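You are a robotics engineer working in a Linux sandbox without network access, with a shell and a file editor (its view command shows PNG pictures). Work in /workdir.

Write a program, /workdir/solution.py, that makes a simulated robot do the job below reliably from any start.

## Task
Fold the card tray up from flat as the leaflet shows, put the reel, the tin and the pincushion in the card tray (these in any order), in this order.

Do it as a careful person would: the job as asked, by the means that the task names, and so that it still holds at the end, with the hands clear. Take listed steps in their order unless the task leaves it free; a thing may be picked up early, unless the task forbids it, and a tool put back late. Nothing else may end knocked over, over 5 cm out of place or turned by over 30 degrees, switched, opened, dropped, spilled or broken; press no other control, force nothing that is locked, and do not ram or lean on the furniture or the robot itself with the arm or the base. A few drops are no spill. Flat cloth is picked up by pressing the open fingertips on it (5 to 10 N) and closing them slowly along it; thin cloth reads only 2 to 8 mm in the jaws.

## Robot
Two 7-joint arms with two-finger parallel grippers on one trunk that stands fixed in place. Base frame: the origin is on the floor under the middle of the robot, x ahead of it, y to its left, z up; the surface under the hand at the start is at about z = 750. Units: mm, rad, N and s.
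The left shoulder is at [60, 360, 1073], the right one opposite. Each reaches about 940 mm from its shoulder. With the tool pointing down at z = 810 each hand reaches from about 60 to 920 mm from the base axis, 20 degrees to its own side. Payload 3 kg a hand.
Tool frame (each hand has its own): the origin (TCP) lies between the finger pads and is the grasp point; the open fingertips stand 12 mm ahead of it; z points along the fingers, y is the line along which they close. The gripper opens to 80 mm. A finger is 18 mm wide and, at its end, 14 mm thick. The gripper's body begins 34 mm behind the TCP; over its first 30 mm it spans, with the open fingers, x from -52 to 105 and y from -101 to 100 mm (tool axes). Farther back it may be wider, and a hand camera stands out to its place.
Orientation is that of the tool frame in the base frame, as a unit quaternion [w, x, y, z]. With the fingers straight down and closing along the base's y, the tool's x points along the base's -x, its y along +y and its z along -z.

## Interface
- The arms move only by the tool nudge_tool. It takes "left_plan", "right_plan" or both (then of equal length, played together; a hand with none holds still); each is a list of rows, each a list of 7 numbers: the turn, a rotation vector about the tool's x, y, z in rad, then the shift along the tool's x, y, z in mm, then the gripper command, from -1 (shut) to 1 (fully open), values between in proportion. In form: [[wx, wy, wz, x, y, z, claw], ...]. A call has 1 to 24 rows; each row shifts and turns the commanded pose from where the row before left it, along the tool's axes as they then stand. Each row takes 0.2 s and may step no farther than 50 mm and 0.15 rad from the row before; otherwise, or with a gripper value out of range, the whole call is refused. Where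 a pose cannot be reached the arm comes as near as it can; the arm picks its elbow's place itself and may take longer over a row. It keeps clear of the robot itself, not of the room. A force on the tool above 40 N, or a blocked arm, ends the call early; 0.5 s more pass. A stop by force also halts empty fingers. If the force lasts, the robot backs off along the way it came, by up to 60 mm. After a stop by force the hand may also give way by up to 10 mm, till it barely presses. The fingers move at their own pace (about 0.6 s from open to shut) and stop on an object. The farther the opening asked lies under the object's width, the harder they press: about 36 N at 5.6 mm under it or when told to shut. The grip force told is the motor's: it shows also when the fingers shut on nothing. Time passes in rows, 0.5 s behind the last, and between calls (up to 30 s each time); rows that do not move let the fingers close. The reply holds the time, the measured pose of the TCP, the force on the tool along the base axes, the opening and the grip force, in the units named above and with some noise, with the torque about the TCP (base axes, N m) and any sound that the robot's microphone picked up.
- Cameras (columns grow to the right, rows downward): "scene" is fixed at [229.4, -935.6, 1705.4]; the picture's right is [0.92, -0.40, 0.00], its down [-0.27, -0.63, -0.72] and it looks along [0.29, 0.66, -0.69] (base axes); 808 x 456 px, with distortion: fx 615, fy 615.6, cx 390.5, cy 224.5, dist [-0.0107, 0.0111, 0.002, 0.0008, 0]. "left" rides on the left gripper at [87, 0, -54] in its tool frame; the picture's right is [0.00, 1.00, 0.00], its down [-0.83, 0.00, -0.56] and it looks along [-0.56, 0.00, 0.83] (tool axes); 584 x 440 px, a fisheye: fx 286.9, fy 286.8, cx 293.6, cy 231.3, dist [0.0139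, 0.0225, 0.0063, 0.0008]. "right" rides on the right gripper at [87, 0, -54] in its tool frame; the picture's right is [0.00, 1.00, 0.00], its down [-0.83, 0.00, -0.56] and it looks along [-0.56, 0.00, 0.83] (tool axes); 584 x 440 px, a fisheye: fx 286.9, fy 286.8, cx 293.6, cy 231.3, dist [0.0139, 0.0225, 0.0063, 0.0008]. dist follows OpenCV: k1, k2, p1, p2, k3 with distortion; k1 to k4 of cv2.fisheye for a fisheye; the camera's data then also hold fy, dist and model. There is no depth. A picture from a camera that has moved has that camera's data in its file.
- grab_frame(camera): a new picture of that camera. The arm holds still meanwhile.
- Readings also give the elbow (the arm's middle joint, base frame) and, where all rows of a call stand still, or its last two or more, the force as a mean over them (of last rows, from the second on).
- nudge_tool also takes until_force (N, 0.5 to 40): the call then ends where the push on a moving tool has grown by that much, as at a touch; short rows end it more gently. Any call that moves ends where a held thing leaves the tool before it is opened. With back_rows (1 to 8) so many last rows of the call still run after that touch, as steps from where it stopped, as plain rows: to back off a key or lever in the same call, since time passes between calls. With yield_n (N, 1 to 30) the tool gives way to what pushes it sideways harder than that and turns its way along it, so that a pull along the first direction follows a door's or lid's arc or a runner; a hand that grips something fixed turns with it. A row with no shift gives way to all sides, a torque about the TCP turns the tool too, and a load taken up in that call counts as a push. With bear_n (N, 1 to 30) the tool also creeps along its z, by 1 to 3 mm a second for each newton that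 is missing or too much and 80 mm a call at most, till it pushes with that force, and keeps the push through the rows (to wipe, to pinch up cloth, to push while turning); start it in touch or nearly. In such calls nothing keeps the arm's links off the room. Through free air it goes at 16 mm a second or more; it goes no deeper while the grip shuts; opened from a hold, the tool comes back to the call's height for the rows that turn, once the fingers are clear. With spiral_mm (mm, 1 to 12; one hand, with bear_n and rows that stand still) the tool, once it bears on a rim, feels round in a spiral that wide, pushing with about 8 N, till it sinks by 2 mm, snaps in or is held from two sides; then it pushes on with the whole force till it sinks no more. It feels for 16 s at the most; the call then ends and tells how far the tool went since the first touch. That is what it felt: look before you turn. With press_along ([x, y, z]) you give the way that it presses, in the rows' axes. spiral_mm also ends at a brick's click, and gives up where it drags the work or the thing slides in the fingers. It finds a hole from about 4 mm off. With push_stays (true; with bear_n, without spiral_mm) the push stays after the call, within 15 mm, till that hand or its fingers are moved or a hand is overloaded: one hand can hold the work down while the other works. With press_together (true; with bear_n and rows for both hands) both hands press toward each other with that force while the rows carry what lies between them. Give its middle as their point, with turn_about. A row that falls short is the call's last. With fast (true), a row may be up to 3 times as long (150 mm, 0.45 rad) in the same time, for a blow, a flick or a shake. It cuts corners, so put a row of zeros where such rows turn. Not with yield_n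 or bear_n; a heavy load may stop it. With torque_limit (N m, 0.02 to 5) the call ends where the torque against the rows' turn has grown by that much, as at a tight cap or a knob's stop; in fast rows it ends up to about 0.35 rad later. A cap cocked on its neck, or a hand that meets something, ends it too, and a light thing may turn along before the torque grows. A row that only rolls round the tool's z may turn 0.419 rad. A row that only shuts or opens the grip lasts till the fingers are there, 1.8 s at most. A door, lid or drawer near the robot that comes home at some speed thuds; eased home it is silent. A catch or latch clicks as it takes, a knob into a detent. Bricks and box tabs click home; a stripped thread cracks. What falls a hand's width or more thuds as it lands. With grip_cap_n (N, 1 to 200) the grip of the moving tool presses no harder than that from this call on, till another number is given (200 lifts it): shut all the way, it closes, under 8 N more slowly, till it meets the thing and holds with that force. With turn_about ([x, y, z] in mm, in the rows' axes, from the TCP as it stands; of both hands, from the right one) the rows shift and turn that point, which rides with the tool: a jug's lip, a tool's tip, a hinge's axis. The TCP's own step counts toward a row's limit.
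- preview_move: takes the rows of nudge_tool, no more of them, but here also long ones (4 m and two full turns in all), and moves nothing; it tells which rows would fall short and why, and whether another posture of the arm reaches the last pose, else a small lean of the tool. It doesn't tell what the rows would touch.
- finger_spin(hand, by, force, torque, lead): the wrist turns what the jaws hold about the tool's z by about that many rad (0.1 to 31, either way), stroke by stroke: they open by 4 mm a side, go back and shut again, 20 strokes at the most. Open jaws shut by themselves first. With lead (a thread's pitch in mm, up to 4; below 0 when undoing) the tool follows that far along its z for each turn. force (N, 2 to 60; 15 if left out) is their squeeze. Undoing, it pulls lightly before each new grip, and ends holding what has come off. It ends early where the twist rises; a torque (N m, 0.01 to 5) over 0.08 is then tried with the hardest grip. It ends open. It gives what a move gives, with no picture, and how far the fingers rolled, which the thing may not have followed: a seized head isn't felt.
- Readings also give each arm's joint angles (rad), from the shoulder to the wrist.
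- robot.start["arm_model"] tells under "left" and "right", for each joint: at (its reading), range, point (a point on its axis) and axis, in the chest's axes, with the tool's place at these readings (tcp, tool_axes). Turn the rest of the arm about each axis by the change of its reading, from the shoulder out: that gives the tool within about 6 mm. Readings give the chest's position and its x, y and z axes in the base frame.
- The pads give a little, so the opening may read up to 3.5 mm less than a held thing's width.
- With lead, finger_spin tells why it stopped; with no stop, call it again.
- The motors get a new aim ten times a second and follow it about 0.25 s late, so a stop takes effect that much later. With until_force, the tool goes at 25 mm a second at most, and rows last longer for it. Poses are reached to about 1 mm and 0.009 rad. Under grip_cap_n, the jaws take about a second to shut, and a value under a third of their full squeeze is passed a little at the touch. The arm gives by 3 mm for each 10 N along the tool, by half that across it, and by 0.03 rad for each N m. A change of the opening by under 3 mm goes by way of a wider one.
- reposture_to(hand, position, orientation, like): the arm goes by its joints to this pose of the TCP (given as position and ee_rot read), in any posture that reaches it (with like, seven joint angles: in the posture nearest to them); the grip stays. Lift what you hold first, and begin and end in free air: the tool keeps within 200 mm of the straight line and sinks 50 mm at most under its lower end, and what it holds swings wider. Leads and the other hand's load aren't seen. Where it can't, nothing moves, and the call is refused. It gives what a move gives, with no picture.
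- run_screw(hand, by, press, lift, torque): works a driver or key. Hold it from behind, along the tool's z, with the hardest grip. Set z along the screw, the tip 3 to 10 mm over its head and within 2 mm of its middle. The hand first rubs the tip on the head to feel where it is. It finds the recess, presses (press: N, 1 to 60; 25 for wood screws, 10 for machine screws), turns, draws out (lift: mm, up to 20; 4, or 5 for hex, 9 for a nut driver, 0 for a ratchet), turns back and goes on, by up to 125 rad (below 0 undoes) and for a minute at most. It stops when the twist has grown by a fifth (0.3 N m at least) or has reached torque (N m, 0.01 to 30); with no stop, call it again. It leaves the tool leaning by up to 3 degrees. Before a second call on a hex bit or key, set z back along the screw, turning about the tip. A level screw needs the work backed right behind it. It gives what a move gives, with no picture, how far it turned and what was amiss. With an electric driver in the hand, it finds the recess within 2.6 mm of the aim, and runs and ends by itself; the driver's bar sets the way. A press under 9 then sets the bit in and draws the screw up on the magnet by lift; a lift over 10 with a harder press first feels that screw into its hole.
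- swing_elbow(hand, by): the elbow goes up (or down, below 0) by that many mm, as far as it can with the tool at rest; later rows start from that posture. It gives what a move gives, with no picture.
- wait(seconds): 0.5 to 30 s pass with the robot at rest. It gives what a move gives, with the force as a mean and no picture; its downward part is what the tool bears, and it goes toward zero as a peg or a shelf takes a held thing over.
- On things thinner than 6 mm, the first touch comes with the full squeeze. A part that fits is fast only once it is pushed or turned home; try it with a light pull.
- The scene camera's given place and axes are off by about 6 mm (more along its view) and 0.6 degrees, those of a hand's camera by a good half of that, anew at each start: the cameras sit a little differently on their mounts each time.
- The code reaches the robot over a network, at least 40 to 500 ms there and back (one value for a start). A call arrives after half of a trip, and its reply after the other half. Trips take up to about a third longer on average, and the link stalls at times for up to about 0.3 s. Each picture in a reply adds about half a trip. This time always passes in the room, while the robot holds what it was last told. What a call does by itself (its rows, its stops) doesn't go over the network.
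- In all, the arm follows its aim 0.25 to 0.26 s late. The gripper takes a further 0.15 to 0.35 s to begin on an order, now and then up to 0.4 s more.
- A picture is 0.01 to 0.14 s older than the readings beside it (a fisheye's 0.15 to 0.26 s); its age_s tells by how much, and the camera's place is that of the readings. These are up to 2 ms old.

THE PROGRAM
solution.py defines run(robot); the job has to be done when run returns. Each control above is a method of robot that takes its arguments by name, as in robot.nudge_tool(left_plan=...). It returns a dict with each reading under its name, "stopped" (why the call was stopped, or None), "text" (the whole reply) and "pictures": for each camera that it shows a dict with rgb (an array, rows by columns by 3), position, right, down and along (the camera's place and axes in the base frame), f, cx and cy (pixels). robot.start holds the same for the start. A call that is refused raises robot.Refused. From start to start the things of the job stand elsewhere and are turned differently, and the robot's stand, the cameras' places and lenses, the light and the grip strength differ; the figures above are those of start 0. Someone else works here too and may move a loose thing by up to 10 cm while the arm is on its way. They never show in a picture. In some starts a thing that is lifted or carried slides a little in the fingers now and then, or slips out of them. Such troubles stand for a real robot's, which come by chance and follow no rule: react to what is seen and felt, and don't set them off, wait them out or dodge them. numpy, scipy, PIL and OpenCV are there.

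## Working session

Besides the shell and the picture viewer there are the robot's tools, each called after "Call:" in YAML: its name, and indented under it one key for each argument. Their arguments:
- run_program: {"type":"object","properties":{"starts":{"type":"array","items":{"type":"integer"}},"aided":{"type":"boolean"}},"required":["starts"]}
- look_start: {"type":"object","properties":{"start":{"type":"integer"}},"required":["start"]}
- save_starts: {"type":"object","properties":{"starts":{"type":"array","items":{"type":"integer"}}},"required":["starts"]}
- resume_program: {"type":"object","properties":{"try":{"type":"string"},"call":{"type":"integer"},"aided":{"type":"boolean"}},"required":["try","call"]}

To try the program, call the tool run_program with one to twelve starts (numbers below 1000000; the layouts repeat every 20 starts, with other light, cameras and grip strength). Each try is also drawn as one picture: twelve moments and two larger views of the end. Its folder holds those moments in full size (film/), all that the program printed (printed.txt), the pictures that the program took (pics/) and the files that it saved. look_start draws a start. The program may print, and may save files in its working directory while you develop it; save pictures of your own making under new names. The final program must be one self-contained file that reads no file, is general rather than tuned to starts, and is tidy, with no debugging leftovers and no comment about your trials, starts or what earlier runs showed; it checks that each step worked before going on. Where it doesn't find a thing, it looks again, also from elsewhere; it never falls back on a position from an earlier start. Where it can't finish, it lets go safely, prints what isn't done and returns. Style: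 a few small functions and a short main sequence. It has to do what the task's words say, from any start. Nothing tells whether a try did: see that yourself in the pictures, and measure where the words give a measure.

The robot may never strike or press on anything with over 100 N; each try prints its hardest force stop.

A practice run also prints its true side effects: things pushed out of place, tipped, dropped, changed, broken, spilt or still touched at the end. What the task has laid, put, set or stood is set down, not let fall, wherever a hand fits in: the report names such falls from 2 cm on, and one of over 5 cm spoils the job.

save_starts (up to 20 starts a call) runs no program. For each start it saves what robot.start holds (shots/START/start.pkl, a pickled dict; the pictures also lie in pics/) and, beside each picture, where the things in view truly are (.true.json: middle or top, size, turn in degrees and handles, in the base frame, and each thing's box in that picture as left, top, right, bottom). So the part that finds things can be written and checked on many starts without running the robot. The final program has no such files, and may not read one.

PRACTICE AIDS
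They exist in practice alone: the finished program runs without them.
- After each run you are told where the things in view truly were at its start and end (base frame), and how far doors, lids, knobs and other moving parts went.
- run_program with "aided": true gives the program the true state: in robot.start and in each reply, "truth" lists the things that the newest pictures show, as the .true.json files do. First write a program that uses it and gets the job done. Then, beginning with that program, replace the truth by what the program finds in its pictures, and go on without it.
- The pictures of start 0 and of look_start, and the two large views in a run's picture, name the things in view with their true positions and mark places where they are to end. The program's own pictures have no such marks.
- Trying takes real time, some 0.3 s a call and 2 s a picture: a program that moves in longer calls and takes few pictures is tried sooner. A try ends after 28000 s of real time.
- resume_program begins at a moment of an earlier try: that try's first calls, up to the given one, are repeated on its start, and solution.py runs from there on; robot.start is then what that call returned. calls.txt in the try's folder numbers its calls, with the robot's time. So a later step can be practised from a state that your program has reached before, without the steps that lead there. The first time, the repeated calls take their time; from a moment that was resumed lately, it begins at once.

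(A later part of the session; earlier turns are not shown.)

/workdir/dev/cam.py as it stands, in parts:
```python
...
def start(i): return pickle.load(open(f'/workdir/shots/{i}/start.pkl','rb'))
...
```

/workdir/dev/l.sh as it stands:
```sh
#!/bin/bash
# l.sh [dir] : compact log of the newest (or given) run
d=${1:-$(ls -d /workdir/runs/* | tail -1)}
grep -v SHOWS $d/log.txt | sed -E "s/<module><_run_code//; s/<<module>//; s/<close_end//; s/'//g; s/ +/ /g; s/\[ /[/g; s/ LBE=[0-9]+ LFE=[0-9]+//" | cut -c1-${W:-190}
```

```bash
cd /workdir; W=260 dev/l.sh runs/061_start3 | awk '/===== close_end/{f=1} f' | head -75;  W=260 dev/l.sh runs/061_start3 | sed -n '/===== set_aside/,/===== crease/p' | head -50
```

```text
===== close_end [left] t 394.9 {reel: array([698., -436.]), tin: array([806., -464.]), pincushion: array([768.1, 363.9])}
225 travel<look l* p[-0.2 -0.8 200.3] F[-0.3 0.4 0.3] w79.6 g0 | r p[-359.4 -108.4 228.7] F[0.6 0.7 -0.4] w0.1 g21 
226 grab<look l* p[-0.1 -0.8 200.5] F[1. -0.6 0.6] w79.6 g0 | r p[-359.5 -108.5 228.7] F[-0.4 -0. -0.4] w0.1 g21 
227 LOOK left BW=70 FW=76 RBE=81 RFE=87
 FIT 15 [635.7 51. ] 52.1 0.57 err [-0.4 -1.2] 0.1
228 travel<hold_wall l* p[248. 1.5 139.8] F[-0.3 0.2 0.1] w0.0 g22 | r* p[-77.6 -73. 130.4] F[0.9 -0.3 0.3] w60.3 g0 
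229 hold_wall l p[248. 1.5 140. ] F[-0. -0.9 1.1] w0.0 g22 | r* p[-77.5 -74. 85.4] F[-0. 0.2 0.2] w60.3 g0 
230 lower<hold_wall {until_force: 8} l p[248.2 1.5 139.4] F[-1. -0.4 -1. ] w0.0 g22 | r* p[-77.8 -68.4 31.7] F[0.4 -0.1 0.2] w60.3 g0 
231 hold_wall l p[248.1 1.4 139.4] F[-0.1 0.2 -1.4] w0.0 g21 | r* p[-77.7 -68.2 31.9] F[-1.1 -0.7 -0.2] w2.6 g29 
232 keep_down<hold_wall {bear_n: 14, push_stays: True} l p[247.9 1.6 139.8] F[-0. 0.5 -0.4] w0.0 g22 | r* p[-76.6 -68.2 31.8] F[-4.6 1.6 12.8] w2.6 g28 
233 start_flap l* p[252.4 -2. 65.3] F[0.5 0.5 -0.4] w0.0 g22 | r p[-76.5 -68.3 31.8] F[-4.9 3.5 14.7] w2.6 g29 
234 lower<start_flap {until_force: 8} l* p[250.3 -0.1 18.6] F[-0.5 -0. 0.4] w0.0 g22 | r p[-76.3 -68.4 31.7] F[-3.4 2.1 12.3] w2.6 g29 
235 touch_table<start_flap {until_force: 2} l* p[250.3 1. 12.5] F[0. 0.1 0.7] w0.0 g21 | r p[-76.3 -68.5 31.7] F[-2.7 1.5 13.3] w2.6 g30 
236 press<start_flap {bear_n: 6} l* p[242.4 1.6 13.1] F[5.8 0.4 0.9] w0.0 g21 | r p[-76.2 -68.2 31.7] F[-3.7 0.9 14.1] w2.6 g29 
237 press<start_flap {bear_n: 9} l* p[237. 1.5 34.9] F[8.5 1.9 1.8] w0.0 g21 | r p[-76.6 -68.4 31.6] F[-4.6 0.9 13.5] w2.6 g28 
238 press<start_flap {bear_n: 9} l* p[223.9 1.7 54.6] F[6.3 1.8 3.1] w0.0 g22 | r p[-76.8 -68.4 31.6] F[-4.3 0.7 13.9] w2.6 g28 
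239 press<start_flap {bear_n: 9} l* p[202.4 0.2 64.4] F[2.8 0.7 2.5] w0.0 g22 | r p[-76.8 -68.4 31.6] F[-3.5 0.4 12.1] w2.6 g29 
240 start_flap l* p[252.3 -0.7 34.9] F[-1. -0.2 0.3] w0.0 g21 | r p[-76.7 -68.4 31.6] F[-5. 0.6 13.9] w2.6 g28 
241 raise_flap l* p[243. -0.7 16. ] F[0.7 0.4 -0.3] w0.0 g22 | r p[-76.6 -68.5 31.5] F[-2.4 -0.7 15.3] w2.6 g29 
242 raise_flap l* p[123.9 1.1 105.5] F[1. -1.8 1.8] w0.0 g22 | r p[-76.3 -68.4 31.5] F[-4. 1.1 13.8] w2.6 g29 
243 raise_flap l* p[87.1 0.2 100.4] F[-0.4 -0. 2.6] w0.0 g22 | r p[-76.2 -68.4 31.4] F[-3. 0.2 14.6] w2.6 g29 
244 straddle<raise_flap l* p[128.8 0.9 70. ] F[0.3 -0.9 2.1] w77.6 g1 | r p[-76.1 -68.5 31.4] F[-3.1 0.9 14.9] w2.6 g29 
245 straddle<raise_flap l* p[95.6 0. 72.8] F[0.2 -0.7 2.9] w47.0 g0 | r p[-76.1 -68.5 31.4] F[-3.7 0.5 15. ] w2.6 g29 
246 draw_walls_in l p[95.7 0.1 72.6] F[0.5 0.1 1.6] w47.3 g0 | r* p[-77.6 -68. 24.5] F[-0.4 -0.3 -0.7] w30.0 g0 [stopped in row 1 (right hand): the force on the tool passed its limit at 40 N (the readings are from after the stop); the commanded pose is now the
 TROUBLE stopped in row 1 (right hand): the force on the tool passed its limit at 40 N (the readings are from after the stop); the commanded pose is now the measured one
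247 let_go<let_go_safely {grip_cap_n: 200} l* p[95.9 0.1 73.3] F[0.6 0.6 1.4] w67.1 g1 | r* p[-77.6 -67.9 24.6] F[1.4 0.1 -0.1] w50.4 g0 
248 rise<let_go l* p[95.8 1.6 140.1] F[-0.2 0.4 0.4] w67.0 g0 | r* p[-76.9 -66.7 139.5] F[0. 0.3 -1.2] w50.4 g0 
249 travel<look l* p[0.7 -0.2 199. ] F[0.1 -0.1 -0.1] w80.1 g0 | r* p[-358.9 -107.8 230.6] F[0. 0.8 0.8] w50.4 g0 
250 grab<look l* p[-1.4 -0.4 198.8] F[0.1 0.2 -0.4] w80.1 g0 | r p[-358.9 -107.8 230.5] F[-0.4 -0.4 0.2] w50.4 g0 
251 LOOK left BW=76 FW=75 LIW=32 LOW=49 LWT=8 RBE=80 RFE=87
 FIT 15 [649.9 63. ] 52.3 0.12 err [97. -4.6] -0.7
 FIT 120 [588. -12.7] 53.3 0.32 err [-0.7 -1.8] 0.3
252 travel<look l* p[-2.4 1.4 197.6] F[0.5 0.8 -0.9] w80.1 g0 | r* p[-331.8 -138.6 231.5] F[-0. 0.2 -0.6] w50.4 g0 
253 grab<look l* p[-2.5 1.3 197.6] F[-0.8 0. -0.4] w80.1 g0 | r p[-331.5 -138.5 230.5] F[0.8 -0.3 -0.8] w50.4 g0 
254 LOOK left BW=76 FW=75 LIW=32 LOW=49 LWT=8 RBE=80 RFE=87
 FIT 15 [589.9 -12.8] 52.6 0.37 err [0.3 -3.4] -0.4
255 travel<hold_wall l* p[249.9 -0.1 142.3] F[-0.3 -0.2 -0.7] w0.1 g22 | r* p[-76.3 -76.1 130. ] F[1.1 -1. -0.7] w60.5 g0 
256 hold_wall l p[250.1 0.2 142.3] F[0.5 0.2 0.3] w0.1 g22 | r* p[-80. -70.7 83.1] F[0.3 0.4 -0.7] w60.5 g0 
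257 lower<hold_wall {until_force: 8} l p[250.2 0.1 142.2] F[-0.3 0.7 -0.3] w0.1 g22 | r* p[-77.6 -66.3 33.9] F[0.1 0.2 -0.1] w60.5 g0 
258 hold_wall l p[250.2 0.1 142.2] F[0.1 1.1 0. ] w0.1 g22 | r* p[-77.7 -66.2 34.2] F[-0.6 -0.4 0.9] w2.8 g29 
259 keep_down<hold_wall {bear_n: 14, push_stays: True} l p[250. 0.4 142.5] F[-0.7 0.1 -1.2] w0.1 g22 | r* p[-77.4 -66.5 34.1] F[-4.7 2.8 12.9] w2.8 g29 
260 start_flap l* p[252.8 -1.4 64.5] F[-0.4 -0.8 0.4] w0.1 g22 | r p[-77.2 -66.6 34.1] F[-4.9 2.2 14.4] w2.8 g29 
261 lower<start_flap {until_force: 8} l* p[251.9 -0.1 18.7] F[0.5 -1.6 2. ] w0.1 g22 | r p[-77. -66.6 34.1] F[-5.9 3.6 15. ] w2.8 g29 
262 touch_table<start_flap {until_force: 2} l* p[251.1 0.5 12.4] F[-0. 0.5 0. ] w0.1 g22 | r p[-77. -66.6 34.1] F[-6.5 3.4 13.8] w2.8 g29 
263 press<start_flap {bear_n: 6} l* p[241.7 0.1 13.2] F[0.1 0.2 1. ] w0.1 g23 | r p[-76.9 -66.7 34. ] F[-3.9 2.6 15.5] w2.8 g29 
264 press<start_flap {bear_n: 6} l* p[234.5 0.2 13.7] F[0.5 0. 1.1] w0.1 g22 | r p[-76.8 -66.8 34. ] F[-3.1 2.4 13.7] w2.8 g30 
265 raise_flap l* p[244. -1. 16.7] F[1.1 0.9 1.9] w0.1 g21 | r p[-76.8 -66.7 34. ] F[-4. 1.4 14.8] w2.8 g29 
266 raise_flap l* p[122.6 -1.6 103.6] F[1.3 0.5 0.4] w0.1 g22 | r p[-76.6 -66.8 33.9] F[-3.6 1. 13.9] w2.8 g29 
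267 raise_flap l* p[87.8 1.6 101.3] F[0.3 -0.3 -0.1] w0.1 g21 | r p[-76.6 -66.8 33.9] F[-3.3 1.7 14.1] w2.8 g29 
268 straddle<raise_flap l* p[127.3 -0.7 85. ] F[-7.1 7.8 29.2] w75.8 g0 | r p[-76.5 -67.1 33.7] F[-3.7 0.7 14.5] w2.8 g29 
269 straddle<raise_flap l* p[96. 0.7 71.4] F[1.2 -0.4 1.8] w46.7 g0 | r p[-76.5 -67.1 33.6] F[-3.1 1.1 13.9] w2.8 g29 
270 draw_walls_in l p[95.9 0.8 71.4] F[-1. 0.6 0.9] w46.6 g0 | r* p[-77.4 -65.9 26.8] F[0.2 0.1 0.5] w39.7 g0 
271 rise<draw_walls_in l p[96.1 0.8 71.4] F[0.1 0.6 2.2] w46.6 g0 | r* p[-77.8 -66.7 90.4] F[-0.9 -0.2 -0.2] w39.7 g0 
272 draw_walls_in l p[95.9 0.8 71.4] F[-0.5 1.1 1.5] w46.6 g0 | r* p[-110.4 0.4 81.4] F[0.2 -0.5 0.3] w79.6 g0 
273 draw_walls_in {bear_n: 7} l p[96.1 0.8 71.4] F[1.3 0.3 0.2] w46.6 g0 | r* p[-110.1 0.3 69.3] F[0.1 0.8 0. ] w79.6 g0 
274 draw_walls_in l p[96.1 0.8 71.4] F[0.3 -0. 1. ] w46.6 g0 | r* p[-106.7 0.8 67.9] F[-0.4 -0.6 -0.2] w69.7 g0 
275 keep_down<draw_walls_in {bear_n: 10, push_stays: True} l p[96.1 0.7 71.4] F[-0.3 0.7 0.9] w46.6 g0 | r* p[-106.8 1.1 51.3] F[-0.6 0.1 -0.3] w69.7 g0 
276 draw_walls_in l p[96.1 0.7 71.4] F[-0.2 0.2 1.1] w46.6 g0 | r* p[-103.9 0.2 47.3] F[-0.1 -0.2 -0.3] w59.7 g0 
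277 keep_down<draw_walls_in {bear_n: 10, push_stays: True} l p[96.1 0.7 71.4] F[0.8 0.8 1. ] w46.6 g0 | r* p[-103. 0.9 30.8] F[-0.2 1. 0.4] w59.7 g0 
278 draw_walls_in l p[96.1 0.8 71.4] F[0.1 -0.1 1. ] w46.6 g0 | r* p[-99.7 0.3 27.8] F[0.1 0.7 0.1] w47.6 g0 
279 keep_down<draw_walls_in {bear_n: 10, push_stays: True} l p[96. 0.8 71.5] F[-0.9 0.5 1.2] w46.6 g0 | r* p[-99.5 -0.1 23.8] F[-3.6 -0. 9.1] w47.6 g0 
280 tuck_flap l* p[95.2 -1. 63.9] F[-0.3 -0.5 1.8] w41.6 g0 | r p[-99.4 -0.1 23.8] F[-4.3 0.1 10.2] w47.6 g0 
281 tuck_flap l* p[96.4 0.4 54.6] F[0.5 0.5 0.9] w34.6 g0 | r p[-99.4 0.1 23.8] F[-3.3 -0.3 9.9] w47.6 g0 
282 tuck_flap l* p[100.1 1.2 47.7] F[1. 0.3 3. ] w23.6 g0 | r p[-99.4 0.1 23.8] F[-3.3 -0.3 10.1] w47.6 g0 
283 tuck_flap l* p[98.4 0.5 31.3] F[1.2 0.6 1.6] w25.6 g0 | r p[-99.3 0.1 23.8] F[-2.9 -0. 9.6] w47.6 g0 
284 tuck_flap l* p[104.4 0.6 30.3] F[-1. -0.5 1.6] w0.3 g21 | r p[-99.1 0. 23.6] F[-2.4 -0.1 8.9] w47.6 g0 
 TROUBLE the flap is not between the fingers
285 let_go<let_go_safely {grip_cap_n: 200} l* p[104.2 0.6 30.6] F[-0.1 -1.3 0.5] w0.3 g20 | r p[-99.1 0.2 23.6] F[-1.3 1. 9.1] w47.6 g0 
286 rise<let_go l* p[105. 2.3 140.3] F[-0.4 -0.3 -0.1] w0.3 g21 | r p[-98.9 -0.2 23.4] F[-0.9 -1.1 8.8] w47.6 g0 
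287 let_go<let_go_safely {grip_cap_n: 200} l p[105. 2.1 140. ] F[-0.6 -0.4 0.2] w0.3 g21 | r* p[-99.8 -0.4 23.4] F[1.9 0.3 5.4] w67.8 g0 
288 rise<let_go l p[104.9 2. 140. ] F[-0.3 0.9 -0.8] w0.3 g21 | r* p[-99.3 0.3 133.3] F[0.2 -0.5 -0.2] w67.8 g0 
289 travel<look l* p[0.6 2.5 199.8] F[-0.6 0.7 -0.5] w80.0 g0 | r* p[-331.8 -140.7 234.6] F[-0.1 0.5 -0.2] w67.8 g0 
290 grab<look l* p[0.6 2.5 199.8] F[0.5 -0.5 -0.4] w80.0 g0 | r p[-331.6 -140.8 234.7] F[-0.3 0.3 0.3] w67.8 g0 
291 LOOK left BW=75 FW=73 LIW=89 LOW=17 LWT=7 RBE=80 RFE=85
 FIT 15 [582.2 -24.9] 53.2 0.34 err [-0.1 -1.5] 0.2
===== set_aside [pincushion] t 32.1 {reel: array([698., -436.]), tin: array([806., -464.]), pincushion: array([805.4, 159.7])}
22 travel<look l* p[210.4 -135. 199. ] F[-0. 0.6 -0.6] w80.0 g0 | r* p[-99.5 200.9 231. ] F[0.6 -0.6 -0.6] w79.9 g0 
23 grab<look l* p[210.4 -134.8 199.4] F[-1. 0.4 -0.2] w80.0 g0 | r p[-99.4 200.9 231. ] F[-0.6 0.3 -1. ] w79.9 g0 
24 LOOK left 
25 travel<pick_up l* p[213.8 -152.5 125.3] F[-0.4 1.2 -0.5] w80.0 g0 | r p[-99.6 200.9 230.9] F[-0.4 0.3 0.8] w79.9 g0 
26 grab<pick_up l* p[213.7 -152.4 125.5] F[1.1 -0.3 -0.2] w80.0 g0 | r p[-99.7 201. 231. ] F[-0.2 0.2 0.2] w79.9 g0 
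27 LOOK left 
28 pick_up<set_aside l* p[213.5 -152.2 74.8] F[0.2 -0.1 -0.7] w80.0 g0 | r p[-99.6 201.1 231. ] F[0.4 -0.3 0.5] w79.9 g0 
29 lower<pick_up {until_force: 8} l* p[213. -153.8 23.5] F[0.8 -0.2 -0.4] w80.0 g0 | r p[-99.6 201. 231. ] F[-0.3 -0.3 -1.2] w79.9 g0 
30 pick_up<set_aside l* p[213. -153.8 23.5] F[-0.6 -0.1 -0.7] w46.0 g28 | r p[-99.6 201. 231. ] F[1.3 0. 0.4] w79.9 g0 
31 pick_up<set_aside l* p[213.3 -153.5 37.7] F[0. -0.6 0.1] w36.2 g0 | r p[-99.6 201. 231. ] F[-0.7 -0.2 -0.6] w79.9 g0 
32 carry<set_aside l* p[233.5 -153.1 42.3] F[-0.1 -1.1 1.1] w0.0 g21 | r p[-99.4 200.9 230.9] F[-0. -0.8 -0.3] w79.9 g0 [stopped in row 3 (left hand): the force on the tool passed its limit at 40 N (the readings are from after the stop); the commanded pose is 
 TROUBLE stopped in row 3 (left hand): the force on the tool passed its limit at 40 N (the readings are from after the stop); the commanded pose is now the measured one
33 let_go<let_go_safely {grip_cap_n: 200} l* p[233.6 -153.5 42.3] F[-0.1 0. 0.6] w0.0 g22 | r* p[-99.6 201. 231. ] F[-0.4 0.3 -0.4] w79.9 g0 
34 rise<let_go l* p[232. -152.7 138.8] F[-0.7 -0.4 -0.9] w0.0 g22 | r* p[-99.6 200.9 230.9] F[0.3 -0.3 0.3] w79.9 g0 
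35 travel<look l* p[234.1 -148.3 200. ] F[0.1 0.2 -0.3] w80.0 g0 | r p[-99.6 201.1 231. ] F[0.5 0.3 -0.4] w79.9 g0 
36 grab<look l* p[234.1 -148.3 199.9] F[-0.7 0.4 -1.2] w80.0 g0 | r p[-99.6 201.1 231. ] F[-0.1 -0.1 0.7] w79.9 g0 
37 LOOK left 
38 travel<pick_up l* p[212.5 -154.2 125.5] F[-0.8 0.3 1.1] w80.0 g0 | r p[-99.5 201.2 231. ] F[-0. -1.1 0. ] w79.9 g0 
39 grab<pick_up l* p[212.4 -154. 125.2] F[0.2 -0.2 -0.5] w80.0 g0 | r p[-99.6 201. 231. ] F[-0. -0.3 0.4] w79.9 g0 
40 LOOK left 
41 pick_up<set_aside l* p[213.2 -152.9 76.5] F[1.1 -0.1 0.6] w80.0 g0 | r p[-99.7 201.2 231. ] F[-0.1 0. 0.5] w79.9 g0 
42 lower<pick_up {until_force: 8} l* p[214.7 -153.8 23.5] F[-0.4 -0.3 -0.6] w80.0 g0 | r p[-99.7 201.1 231. ] F[0.3 0.1 0.1] w79.9 g0 
43 pick_up<set_aside l* p[214.7 -153.8 23.5] F[-0.4 0.3 -0.1] w0.3 g22 | r p[-99.6 201. 231. ] F[0. -0.6 0.9] w79.9 g0 
 TROUBLE the pincushion is not in the jaws
44 let_go<let_go_safely {grip_cap_n: 200} l* p[213.6 -153.4 22.6] F[0.1 -0.1 -0.1] w0.3 g23 | r* p[-99.6 201. 231. ] F[-0.5 -0.2 -0.5] w79.9 g0 
45 rise<let_go l* p[213.9 -154.4 140.3] F[0.8 0.1 -1.1] w0.3 g22 | r* p[-99.6 200.9 230.9] F[0.2 0.5 0.7] w79.9 g0 
46 travel<look l* p[218.9 -140.1 200.7] F[-0.4 -0.1 0.6] w80.2 g0 | r p[-99.5 201.1 231. ] F[-0.1 0.3 0. ] w79.9 g0 
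47 grab<look l* p[218.9 -140.2 200.6] F[-0.1 0. -0.5] w80.2 g0 | r p[-99.5 201.1 231. ] F[-0.3 -0.1 0.4] w79.9 g0 
48 LOOK left 
49 travel<look l* p[150.6 -108.2 199.9] F[0.1 0.1 -0.6] w80.2 g0 | r* p[-161.9 209.5 230.5] F[-0.9 -0.6 -0.4] w79.9 g0 
50 reposture right [0.51, -0.16, -0.27, 2.5, -0.05, 0.79, 0.28] -> [0.25, -0.15, -0.0, 2.5, 0.0, 0.79, 0.24] err [-0.1 0.5 0.1] dt 1.3 
51 grab<look l* p[150.7 -108.2 199.7] F[0.3 -0. -1.2] w80.2 g0 | r p[-160.7 208.8 230. ] F[0.2 0.2 -0.2] w79.9 g0 
52 LOOK left 
53 travel<pick_up l* p[117.2 -161.3 125.9] F[-0. -0.3 0.1] w80.2 g0 | r p[-160.7 208.9 230.1] F[0.6 0.5 -0.1] w79.9 g0 
54 grab<pick_up l* p[117. -161. 125.6] F[-0.3 -0.2 -0.4] w80.2 g0 | r p[-160.7 208.8 230. ] F[1. -0.6 0. ] w79.9 g0 
55 LOOK left 
56 pick_up<set_aside l* p[117.6 -162.5 74.6] F[-0.2 0. 1. ] w80.2 g0 | r p[-160.7 208.9 230.1] F[0.2 -0.2 0. ] w79.9 g0 
57 lower<pick_up {until_force: 8} l* p[117.2 -162. 23.2] F[-0.5 -0.2 -0.2] w80.2 g0 | r p[-160.8 208.8 230. ] F[-0.4 -0.8 -0.5] w79.9 g0 
58 pick_up<set_aside l* p[117.1 -162. 23.2] F[0.6 -0.3 0.9] w46.0 g28 | r p[-160.7 208.8 230. ] F[0.7 -0.1 0.1] w79.9 g0 
59 pick_up<set_aside l* p[116.5 -162.8 36.5] F[0.2 -0.1 0.3] w46.0 g28 | r p[-160.7 208.7 229.9] F[1. 0.1 0.3] w79.9 g0 
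60 carry<set_aside l* p[428.9 -137.3 37.8] F[0.5 -0.4 0. ] w45.8 g28 | r p[-160.7 208.8 229.9] F[0. 0.1 0.5] w79.9 g0 
61 set_down<set_aside {until_force: 3} l* p[428. -136.9 23.8] F[0.3 -0.6 -1.1] w45.8 g28 | r p[-161. 208.8 229.9] F[0.2 -0.7 -0.5] w79.9 g0 
62 set_down<set_aside l* p[428. -137. 23.8] F[0.1 0.3 0.5] w59.8 g0 | r p[-161. 208.8 229.9] F[-0.3 -0.7 -1.5] w79.9 g0 
63 rise<set_down l* p[427.1 -135.1 138.9] F[0.6 -0.7 -0.4] w59.8 g0 | r p[-160.9 208.7 229.8] F[0.1 0.2 0.1] w79.9 g0 
64 travel<look l* p[427.9 -134.5 199. ] F[1.1 0.6 0.3] w79.7 g0 | r p[-160.9 208.8 229.9] F[-0.1 -0.1 0.8] w79.9 g0 
65 grab<look l* p[427.8 -134.6 199. ] F[0.1 -0.8 -0.9] w79.7 g0 | r p[-160.9 208.8 229.9] F[-0.4 0.5 0.6] w79.9 g0 
66 LOOK left 
67 travel<look l p[428. -134.7 199.9] F[0.2 -0.5 0.5] w79.7 g0 | r* p[-1. 0.6 199.5] F[-0.1 0.5 1.2] w79.9 g0 
68 grab<look l p[427.8 -134.8 199.7] F[0.7 -0.4 0.1] w79.7 g0 | r* p[-1.1 1. 200. ] F[0.1 0.1 -0.2] w79.9 g0 
```

```bash
cd /workdir; ls dev shots | head -80; python3 -c "
import pickle,glob
s=pickle.load(open(sorted(glob.glob('shots/*/start.pkl'))[0],'rb'))
for h in ('left','right'):
    m=s['arm_model'][h]
    print(h, m if not isinstance(m,dict) else {k:v for k,v in m.items()})
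"; cat dev/x7.py
```

```text
dev:
b.sh
cam.py
e1.py
e2.py
e3.py
e4.py
e5.py
e6.py
e7.py
e8.py
e9.py
fk.py
head.sh
l.sh
lib.py
mk.sh
ops.py
ops2.py
ops2_ok.py
sum.sh
t1.py
t2.py
t3.py
t4.py
t5.py
t6.py
top.py
v.py
x1.py
x2.py
x3.py
x4.py
x5.py
x6.py
x7.py

shots:
0
1
10
11
12
13
14
15
16
17
18
19
2
3
4
5
6
7
8
9
left {'at': [0.29199, -0.01641, 0.10751, 2.16019, 0.00192, 0.99763, 0.39828], 'range': [[-2.86234, 2.86234], [-1.72788, 1.72788], [-2.86234, 2.86234], [0.10472, 3.03687], [-2.86234, 2.86234], [-0.57596, 3.12414], [-3.64774, 2.07694]], 'point': [[60.0, 360.0, 0.0], [60.0, 360.0, 0.0], [55.1, 361.5, 316.0], [131.1, 329.4, 317.3], [469.6, 186.7, 178.4], [469.6, 186.7, 178.4], [550.7, 152.6, 71.4]], 'axis': [[0.0, 0.0, -1.0], [0.2879, 0.9577, 0.0], [0.0156, -0.0047, -0.9999], [0.3889, 0.9213, 0.0017], [-0.7744, 0.3259, 0.5422], [0.3879, 0.9217, 0.0001], [-0.0001, 0.0, 1.0]], 'slides': [False, False, False, False, False, False, False], 'tcp': [550.7, 152.6, -28.6], 'tool_axes': [[-1.0, 0.0001, -0.0001], [0.0001, 1.0, 0.0], [0.0001, 0.0, -1.0]]}
right {'at': [0.03142, -0.15882, 0.0089, 2.40663, 0.00175, 0.89396, 0.0391], 'range': [[-2.86234, 2.86234], [-1.72788, 1.72788], [-2.86234, 2.86234], [0.10472, 3.03687], [-2.86234, 2.86234], [-0.57596, 3.12414], [-3.64774, 2.07694]], 'point': [[60.0, -360.0, 0.0], [60.0, -360.0, 0.0], [10.0, -361.6, 312.0], [91.4, -358.3, 325.1], [442.2, -344.4, 148.8], [442.2, -344.4, 148.8], [530.1, -341.0, 41.8]], 'axis': [[0.0, 0.0, 1.0], [-0.0314, 0.9995, 0.0], [-0.1581, -0.005, 0.9874], [-0.0401, 0.9992, -0.0014], [0.7788, 0.0304, -0.6265], [-0.039, 0.9992, 0.0], [-0.0002, 0.0, -1.0]], 'slides': [False, False, False, False, False, False, False], 'tcp': [530.0, -341.0, -58.2], 'tool_axes': [[-1.0, 0.0, 0.0002], [0.0, 1.0, 0.0], [-0.0002, 0.0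, -1.0]]}

def peek(robot): robot.grab_frame(camera='scene')
_go=Arms.go
def go(s,hand,*pts,**k):
    real=[p for p in pts if p[0] is not None]
    if len(real)>2 and 'bear_n' not in k:
        for i in range(0,len(real),2):
            _go(s,hand,*real[i:i+2],*STAY*2,**k); peek(s.robot)
        return False
    r=_go(s,hand,*pts,**k)
    if k.get('bear_n') in (None,30): peek(s.robot)
    return r
Arms.go=go
def _run0(robot):
    scene=Scene(Arms(robot)); arms=scene.arms; tray=scene.tray=Frame((412.6,63.6),56.6); hand='right'
    arms.aim['right']=(arms.aim['right'][0],tray.along(hand),0); arms.holder=('left',14)
    def pk(u,v,z): return tray.at(-(u+FINGER),v,z+TIP),tray.along(hand),0
    _go(arms,hand,pk(240,0,60),pk(135,22,70),pk(135,22,25),pk(92,22,25),*STAY*2,pk(135,22,25),pk(135,-22,25),pk(92,-22,25),*STAY*2,pk(135,-22,25),pk(135,0,70),pk(240,0,60),pk(242,0,22),step=15); peek(robot)
    with contextlib.suppress(Trouble):
        raise_flap(arms,tray,hand); print(arms.reply.keys(), arms.reply['text'])
        tuck_flap(arms,tray,hand)
    arms.let_go(); peek(robot)
```

```bash
cd /workdir; W=250 dev/l.sh runs/061_start3 | sed -n '/===== crease_walls .. t 161/,/===== bend_wall/p' | head -40; for s in 12 2; do W=200 dev/l.sh runs/061_start$s | grep -E "tuck_flap|LOOK.*IW" | sed -E 's/ \| [lr] p.*g[0-9]+//; s/ [lr] p[^|]*\|//' ; done | head -70
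```

```text
===== crease_walls [] t 161.8 {reel: array([698., -436.]), tin: array([806., -464.]), pincushion: array([768.1, 363.9])}
106 travel<look l* p[0.5 1.3 199.5] F[0.6 -0.7 0.1] w80.0 g0 | r p[-369.2 -95.9 229.8] F[0.5 -0.4 -0.4] w79.9 g0 
107 grab<look l* p[0.7 1.3 199.4] F[0.3 -0.6 -0.7] w80.0 g0 | r p[-369.2 -95.9 229.8] F[0.1 0.2 -0.4] w79.9 g0 
108 LOOK left BW=12 FW=6
 FIT 15 [644.8 43.4] 53.2 0.57 err [-0.1 -1. ] 0.2
 WALL left 11 0.67
 WALL right 11 0.7
109 travel<come_to_walls l* p[90.8 145.2 136. ] F[-1. 0.2 0.5] w80.0 g0 | r* p[-90.6 -144.3 138.6] F[-0.3 0.4 -0.4] w79.9 g0 
110 reposture right [0.13, 0.66, 0.28, 1.62, -0.22, 0.9, -2.01] -> [0.34, 0.64, 0.02, 1.62, -0.02, 0.88, -2.13] err [0.4 0.2 0.2] dt 1.2 
111 come_to_walls<crease_walls l* p[0.2 141.1 81.6] F[0.7 0.9 -0.2] w80.0 g0 | r* p[0.1 -140.5 82.1] F[-1.2 0.1 0.5] w79.9 g0 
112 lower<crease_walls {until_force: 8} l* p[0.1 141.4 12.7] F[0.2 -0.5 0. ] w80.0 g0 | r* p[0.3 -139. 13.9] F[0.2 0. 0.2] w79.9 g0 
 TROUBLE something is in the way of the fingers
113 let_go<let_go_safely {grip_cap_n: 200} l* p[0.2 141.3 12.7] F[0.4 -0.1 0.3] w80.0 g0 | r* p[0.3 -139. 14. ] F[-0.4 -0.4 0.3] w79.9 g0 
114 rise<let_go l* p[-0.6 139.8 140.1] F[-0.5 0.4 0.5] w80.0 g0 | r* p[-0.7 -138.6 140.5] F[-0.2 0.9 -0.2] w79.9 g0 
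115 travel<look l* p[0.7 0.2 197.7] F[0.5 -0.8 -0.1] w80.0 g0 | r* p[-366.3 -95.1 230.4] F[-0.4 -0.1 -0.9] w79.9 g0 
116 reposture right [0.43, -0.19, -0.31, 2.53, -0.08, 0.79, 0.18] -> [0.13, -0.18, -0.01, 2.53, 0.0, 0.79, 0.12] err [0. 0.4 0.5] dt 1.3 
117 grab<look l* p[1.1 0.6 197.8] F[0.2 0.3 0.1] w80.0 g0 | r p[-366.8 -93.6 230.5] F[0.2 -0.9 0. ] w79.9 g0 
118 LOOK left BW=12 FW=6
 FIT 15 [644.5 43.6] 53.2 0.57 err [0. -0.7] 0.2
 WALL left 11 0.65
 WALL right 11 0.73
119 travel<come_to_walls l* p[90.1 143. 136.1] F[0.1 -0.1 0.1] w80.0 g0 | r* p[-88.8 -143.7 138.2] F[-0.1 -0.4 0.2] w79.9 g0 
120 reposture right [0.14, 0.66, 0.27, 1.61, -0.21, 0.9, -2.02] -> [0.34, 0.64, 0.03, 1.62, -0.02, 0.88, -2.13] err [-0.1 -0.3 0.2] dt 1.2 
121 come_to_walls<crease_walls l* p[1.4 139. 80.6] F[0.6 0.1 -0.2] w80.0 g0 | r* p[0.5 -141.7 83.1] F[-1. 1. 0.1] w79.9 g0 
122 lower<crease_walls {until_force: 8} l* p[-1.9 142.2 14.5] F[-0.2 0.3 0.1] w80.0 g0 | r* p[0.3 -139.7 13.2] F[-0.5 -0.6 0.3] w79.9 g0 
123 clamp<crease_walls {bear_n: 8.7} l p[-2. 143. 14.4] F[0.6 2.4 -1.2] w80.0 g0 | r* p[0. -122.4 13.5] F[-1.1 -2.8 -0.7] w79.9 g0 
124 clamp<crease_walls {bear_n: 8.7} l p[-2.1 144.6 13.9] F[0.1 7.4 0.7] w80.0 g0 | r* p[-0.6 -120. 15. ] F[-0.2 -6.5 0. ] w79.9 g0 
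125 clamp<crease_walls {bear_n: 17.3, press_together: True} l* p[-2.3 144.1 12.6] F[0.6 17.6 2.7] w80.0 g0 | r* p[-1.8 -120.2 16.7] F[1.1 -17.2 2.9] w79.9 g0 
126 clamp<crease_walls {bear_n: 26.0, press_together: True} l* p[-2.2 143.8 12.7] F[-0.8 27.9 6.3] w80.0 g0 | r* p[-1.7 -119.3 19.1] F[0.8 -23.1 5.3] w79.9 g0 
127 crease_walls<fold_tray {bear_n: 26, press_together: True} l* p[-2. 137.5 27.9] F[-1. 25.7 3.1] w80.0 g0 | r* p[-1.6 -113.4 37.7] F[-1.6 -21.4 8.6] w79.9 g0 
128 crease_walls<fold_tray {bear_n: 18, press_together: True} l* p[-2. 126. 46.9] F[0.2 13.9 5.9] w80.0 g0 | r* p[-0.3 -99.5 50.5] F[-2.2 -9.1 6.5] w79.9 g0 
129 crease_walls<fold_tray l* p[0.2 148.2 31.5] F[-0.1 -0.5 -0.1] w80.0 g0 | r* p[-0.1 -147.5 32.6] F[-0.4 -0.7 0.1] w79.9 g0 
130 rise<travel l* p[-0.6 148.2 140.5] F[0.1 0.1 -0.9] w80.0 g0 | r* p[-1.6 -147.5 139.1] F[-0.7 -0.2 -1.9] w79.9 g0 
131 travel<look l* p[-1.2 0.3 200.6] F[0.5 0.2 -0.6] w80.0 g0 | r* p[-365.1 -93.3 229.4] F[-0.6 0.6 -0.9] w79.9 g0 
132 reposture right [0.42, -0.19, -0.3, 2.53, -0.08, 0.78, 0.19] -> [0.15, -0.18, -0.03, 2.53, -0.01, 0.79, 0.13] err [-0.6 -0. -0.4] dt 1.3 
133 grab<look l* p[-1.1 0.6 200.9] F[-0.3 0.2 -0.5] w80.0 g0 | r p[-366.9 -93.7 230. ] F[-0.7 -0.6 -0.4] w79.9 g0 
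134 LOOK left BW=26 FW=17
 FIT 15 [637. 48.8] 53.4 0.56 err [0.5 -0.9] 0.4
 WALL left 22 0.57
 WALL right 27 0.72
235 tuck_flap l* p[96.2 0.4 63.4] F[0.1 1.2 1.4] w42.6 g3 
236 tuck_flap l* p[96.2 0.2 54.2] F[1. -0.7 2.3] w35.9 g2 
237 tuck_flap l* p[99.2 0.6 47.4] F[-3. 0.4 1.8] w24.9 g2 
238 tuck_flap l* p[97. -0.1 32.2] F[0.8 -0.9 0.1] w26.8 g7 
239 tuck_flap l* p[103.6 -0.1 31.4] F[1.6 0.3 2.1] w9.1 g27 
240 pinch<tuck_flap l* p[101.7 0.1 31.4] F[-2.7 0.9 0.5] w14.2 g3 
241 pinch<tuck_flap {grip_cap_n: 6} l* p[102.7 0. 31.2] F[-2.4 0. 0.4] w11.6 g4 
242 tuck_flap {bear_n: 15} l* p[103. -0.3 30.2] F[-1.7 6.1 14.7] w11.5 g4 
243 tuck_flap {bear_n: 30} l* p[102.8 -0.9 28.5] F[-2.2 9.7 27. ] w12.1 g5 
244 tuck_flap {bear_n: 2} l* p[104.3 -0.7 29.6] F[3.1 -0.1 2.5] w9.1 g5 
245 tuck_flap {bear_n: 30} l* p[104.4 -1.3 27.5] F[1. 9.7 30.2] w9.6 g7 [heard: click, click]
246 tuck_flap {bear_n: 2} l* p[104.3 -1.1 27.7] F[3.2 -0.9 2. ] w9.6 g7 
253 LOOK left BW=84 FW=84 LIW=99 LOW=89 LWT=79 RBE=80 RFE=88
274 tuck_flap r* p[-95.6 1.2 63.7] F[-0.8 -0.6 0.4] w42.6 g2 
275 tuck_flap r* p[-96.3 1.8 54.3] F[-0.2 -0.3 0.5] w35.3 g1 
276 tuck_flap r* p[-99.2 1.2 48.4] F[1.6 -0.6 1.7] w27.1 g1 
277 tuck_flap r* p[-96.5 1.3 32.1] F[3.4 0.2 2. ] w26.8 g1 
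278 tuck_flap r* p[-105. 1.3 31.4] F[-8.1 -2. 2.9] w8.9 g27 
279 pinch<tuck_flap r* p[-102.8 2. 31.4] F[-1.5 -1.5 3.9] w13.7 g3 
280 pinch<tuck_flap {grip_cap_n: 6} r* p[-103.6 2. 31.1] F[-2.3 -0.3 1. ] w12.2 g5 
281 tuck_flap {bear_n: 15} r* p[-103.5 2.1 30.3] F[-7.9 0.6 14.7] w12.3 g5 
282 tuck_flap {bear_n: 30} r* p[-102.3 2.4 28.4] F[-10.1 -1.1 25.2] w14.4 g7 
283 tuck_flap {bear_n: 2} r* p[-102.8 2. 29.5] F[-5.1 -0.7 2. ] w13.8 g3 
284 tuck_flap {bear_n: 30} r* p[-102.1 2.2 28.7] F[-9.5 -0.7 28.6] w14.1 g7 
285 tuck_flap {bear_n: 2} r* p[-102.5 2. 29.1] F[-4.1 -0.9 3.2] w13.6 g4 
286 pinch<tuck_flap r* p[-101.8 2.4 29.7] F[0.8 1.4 5.3] w22.3 g0 
287 pinch<tuck_flap {grip_cap_n: 200} r* p[-104.3 2. 29.3] F[-6.2 -0.9 4. ] w8.7 g34 
288 pinch<tuck_flap r* p[-103. 2.2 29.5] F[-5.6 -0.2 6.1] w11.5 g4 
289 pinch<tuck_flap {grip_cap_n: 6} r* p[-103.9 2.3 29.4] F[-4.9 -0.9 4.5] w9.9 g4 
290 tuck_flap {bear_n: 15} r* p[-103.7 2.3 29. ] F[-9.7 -1. 14.6] w9.8 g6 
291 tuck_flap {bear_n: 30} r* p[-103.4 2.2 28.7] F[-12.7 0.3 29.5] w10.3 g7 
292 tuck_flap {bear_n: 2} r* p[-103.7 2.2 29. ] F[-4.4 -0.5 3.1] w9.5 g5 
293 tuck_flap {bear_n: 30} r* p[-102.8 2.1 27.3] F[-12.3 1.2 30.4] w11.0 g9 [heard: click, click]
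294 tuck_flap {bear_n: 2} r* p[-103.6 2.2 27.8] F[-4.4 -0.4 3.8] w10.4 g4 
302 LOOK right BW=84 FW=89? LIW=99 LOW=89 LWT=79 RBE=89 RFE=89 RIW=98 ROW=89 RWT=80
306 LOOK right BW=84 FW=89 LIW=99 LOW=89 LWT=79 RBE=89 RFE=89? RIW=98 ROW=89 RWT=80
309 LOOK right BW=84 FW=89 LIW=99 LOW=89 LWT=79 RBE=89 RFE=89? RIW=98 ROW=89 RWT=80
322 LOOK right BW=84 FW=89 LIW=99 LOW=89 LWT=79 RBE=89 RFE=89? RIW=98 ROW=89 RWT=80
325 LOOK right BW=84 FW=89 LIW=99 LOW=89 LWT=79 RBE=89 RFE=89? RIW=98 ROW=89 RWT=80
328 LOOK right BW=84 FW=89 LIW=99 LOW=89 LWT=79 RBE=89 RFE=89? RIW=98 ROW=89 RWT=80
331 LOOK right BW=84 FW=89 LIW=99 LOW=89 LWT=79 RBE=89 RFE=89? RIW=98 ROW=89 RWT=80
343 LOOK right BW=84 FW=89 LIW=99 LOW=89 LWT=79 RBE=89 RFE=89? RIW=98 ROW=89 RWT=80
348 LOOK left BW=84 FW=89? LIW=99 LOW=89 LWT=79 RBE=89 RFE=89 RIW=98 ROW=89 RWT=80
352 LOOK left BW=84? FW=89 LIW=99 LOW=89 LWT=79 RBE=89 RFE=89 RIW=98 ROW=89 RWT=80
355 LOOK left BW=84 FW=89 LIW=99 LOW=89 LWT=79 RBE=89 RFE=89? RIW=98 ROW=89 RWT=80
368 LOOK left BW=84 FW=89 LIW=99 LOW=89 LWT=79 RBE=89 RFE=89? RIW=98 ROW=89 RWT=80
233 tuck_flap r* p[-94.6 -0.6 64.2] F[-0.7 1.3 2.8] w42.7 g1 
234 tuck_flap r* p[-95.7 -0.3 54.6] F[-0.3 0.3 2.1] w34.9 g1 
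235 tuck_flap r* p[-99. 0.4 47.4] F[2. -1.5 1. ] w26.8 g1 
236 tuck_flap r* p[-97.7 -0.3 32.3] F[2.5 0.6 2.9] w27.5 g4 
237 tuck_flap r* p[-106.1 0.7 31.1] F[-3.3 -2.3 2.5] w8.5 g36 
238 pinch<tuck_flap r* p[-105.3 1.2 31. ] F[3.6 -0.3 1. ] w12.9 g1 
239 pinch<tuck_flap {grip_cap_n: 6} r* p[-105.7 1. 30.8] F[1.8 0. -0.7] w10.5 g5 
240 tuck_flap {bear_n: 15} r* p[-105.9 0.1 29.7] F[3.4 5.3 13.7] w10.3 g4 
241 tuck_flap {bear_n: 30} r* p[-106.4 -0.6 27.7] F[3.2 10.9 28.1] w10.3 g4 [heard: click, click]
242 tuck_flap {bear_n: 2} r* p[-106.6 -0.2 28. ] F[-1.6 -2.4 3.8] w9.5 g6 
249 LOOK right BW=84 FW=84 LIW=99 LOW=89 LWT=79 RBE=86 RFE=78
268 tuck_flap l* p[95.8 -0.6 64.9] F[0.3 0.4 1.3] w42.5 g2 
269 tuck_flap l* p[96.7 -0.4 56. ] F[0.1 0.2 2.2] w34.9 g2 
270 tuck_flap l* p[99.9 -1.4 49.7] F[-0.4 -0.2 3.4] w24.2 g1 
271 tuck_flap l* p[97.2 -0.2 32.8] F[-0.6 0.6 3.9] w25.2 g4 
272 tuck_flap l* p[105. -1.2 31.5] F[2. 0.7 0.7] w9.0 g32 
273 pinch<tuck_flap l* p[103.3 -1.3 32.3] F[-3.2 0.9 1.4] w13.4 g3 
274 pinch<tuck_flap {grip_cap_n: 6} l* p[104.9 -0.9 32.3] F[0.6 -0.4 -0.1] w9.8 g6 
275 tuck_flap {bear_n: 15} l* p[104.7 -1.1 30. ] F[5.1 1.8 14.2] w9.7 g6 
276 tuck_flap {bear_n: 30} l* p[104.1 -1. 28.6] F[11.4 3.2 29.2] w10.9 g7 
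277 tuck_flap {bear_n: 2} l* p[104.6 -1.4 29.1] F[3.2 0.8 3. ] w9.7 g4 
278 tuck_flap {bear_n: 30} l* p[103.9 -1.5 28.6] F[12.7 1.2 28.6] w10.6 g7 
279 tuck_flap {bear_n: 2} l* p[104.8 -1.4 29. ] F[0.9 -0.6 1.1] w9.4 g7 
280 pinch<tuck_flap l* p[104.5 -1.3 29.3] F[0.2 -1.2 2.7] w13.3 g0 
```

```bash
cd /workdir; for d in runs/0[3-6]*; do [ -f $d/log.txt ] || continue; n=$(grep -c "=====" $d/log.txt); [ $n -lt 5 ] && continue; echo "$d steps=$n"; awk '/=====/{s=$2" "$3} /FIT 120/{print "    ",s,"|",prev,"=>",$0} /FIT/{if($0 !~ /0\.[012][0-9]? +err/) prev=$0}' $d/log.txt | sed -E 's/ +/ /g' | cut -c1-170 | head -5; done; cat runs/061_start3/printed.txt | head -20; ls runs/061_start3 | head -20
```

```text
runs/043_start0 steps=13
runs/046_start15 steps=9
runs/046_start16 steps=8
runs/046_start9 steps=15
runs/048_start12 steps=14
 close_end ['left'] | FIT 15 [ 431.3 -112.9] 126.0 0.57 err [-0.3 1.1] -1.0 => FIT 120 [ 468.4 -154.8] 120.9 0.44 err [-0.4 0.9] -1.1
 set_aside ['tin'] | FIT 15 [ 468.8 -154.7] 121.4 0.52 err [-0.5 0.5] -0.6 => FIT 120 [ 486. -178.2] 117.5 0.49 err [-0.2 0.1] -0.5
 set_aside ['tin'] | FIT 15 [ 486.1 -178.2] 117.7 0.54 err [-0.2 0. ] -0.3 => FIT 120 [ 509.3 -218.3] 114.1 0.53 err [0. 0.7] -0.9
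 set_aside ['tin'] | FIT 15 [ 509.7 -218.3] 114.3 0.56 err [-0.2 0.4] -0.7 => FIT 120 [ 526.6 -246.2] 111.4 0.52 err [-0. 0.5] -0.6
runs/048_start15 steps=15
runs/048_start16 steps=13
runs/048_start19 steps=8
 bend_wall ['right'] | FIT 15 [ 439.3 -151.6] 125.3 0.65 err [-0.1 1. ] 0.3 => FIT 120 [ 337.1 -183.5] 104.3 0.1 err [-165.1 115.3] -69.7
 bend_wall ['right'] | FIT 15 [ 439.3 -151.6] 125.3 0.65 err [-0.1 1. ] 0.3 => FIT 120 [ 336.6 -184.2] 104.6 0.1 err [-165.1 116.6] -69.4
 bend_wall ['right'] | FIT 15 [ 439.3 -151.6] 125.3 0.65 err [-0.1 1. ] 0.3 => FIT 120 [ 391.1 -252.1] 135.5 0.11 err [-168. 195.4] -38.5
 bend_wall ['right'] | FIT 15 [ 439.3 -151.6] 125.3 0.65 err [-0.1 1. ] 0.3 => FIT 120 [ 561.2 -207.1] 104.3 0.11 err [-243.4 -96. ] -69.7
 bend_wall ['right'] | FIT 15 [ 439.3 -151.6] 125.3 0.65 err [-0.1 1. ] 0.3 => FIT 120 [ 337.7 -183.8] 104.2 0.1 err [-165.8 114.5] -69.8
runs/050_start1 steps=15
runs/050_start12 steps=13
runs/050_start13 steps=13
runs/050_start19 steps=12
runs/061_start12 steps=15
runs/061_start19 steps=13
runs/061_start2 steps=15
runs/061_start3 steps=10
 close_end ['left'] | FIT 15 [635.7 51. ] 52.1 0.57 err [-0.4 -1.2] 0.1 => FIT 120 [588. -12.7] 53.3 0.32 err [-0.7 -1.8] 0.3
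set_aside: stopped in row 3 (left hand): the force on the tool passed its limit at 40 N (the readings are from after the stop); the commanded pose is now the measured one
set_aside: the pincushion is not in the jaws
crease_walls: something is in the way of the fingers
close_end: stopped in row 1 (right hand): the force on the tool passed its limit at 40 N (the readings are from after the stop); the commanded pose is now the measured one
close_end: the flap is not between the fingers
close_end: the flap is not between the fingers
close_end: the flap is not between the fingers
close_end: the flap is not between the fingers
close_end: the flap is not between the fingers
Not done: the tray is not folded; the reel is not in the tray; the tin is not in the tray; the pincushion is not in the tray
calls.txt
film
film.png
joints.txt
log.txt
pics
printed.txt
shot_004.json
shot_004.png
shot_006.json
shot_006.png
shot_009.json
shot_009.png
shot_012.json
shot_012.png
shot_015.json
shot_015.png
shot_018.json
shot_018.png
shot_021.json
```

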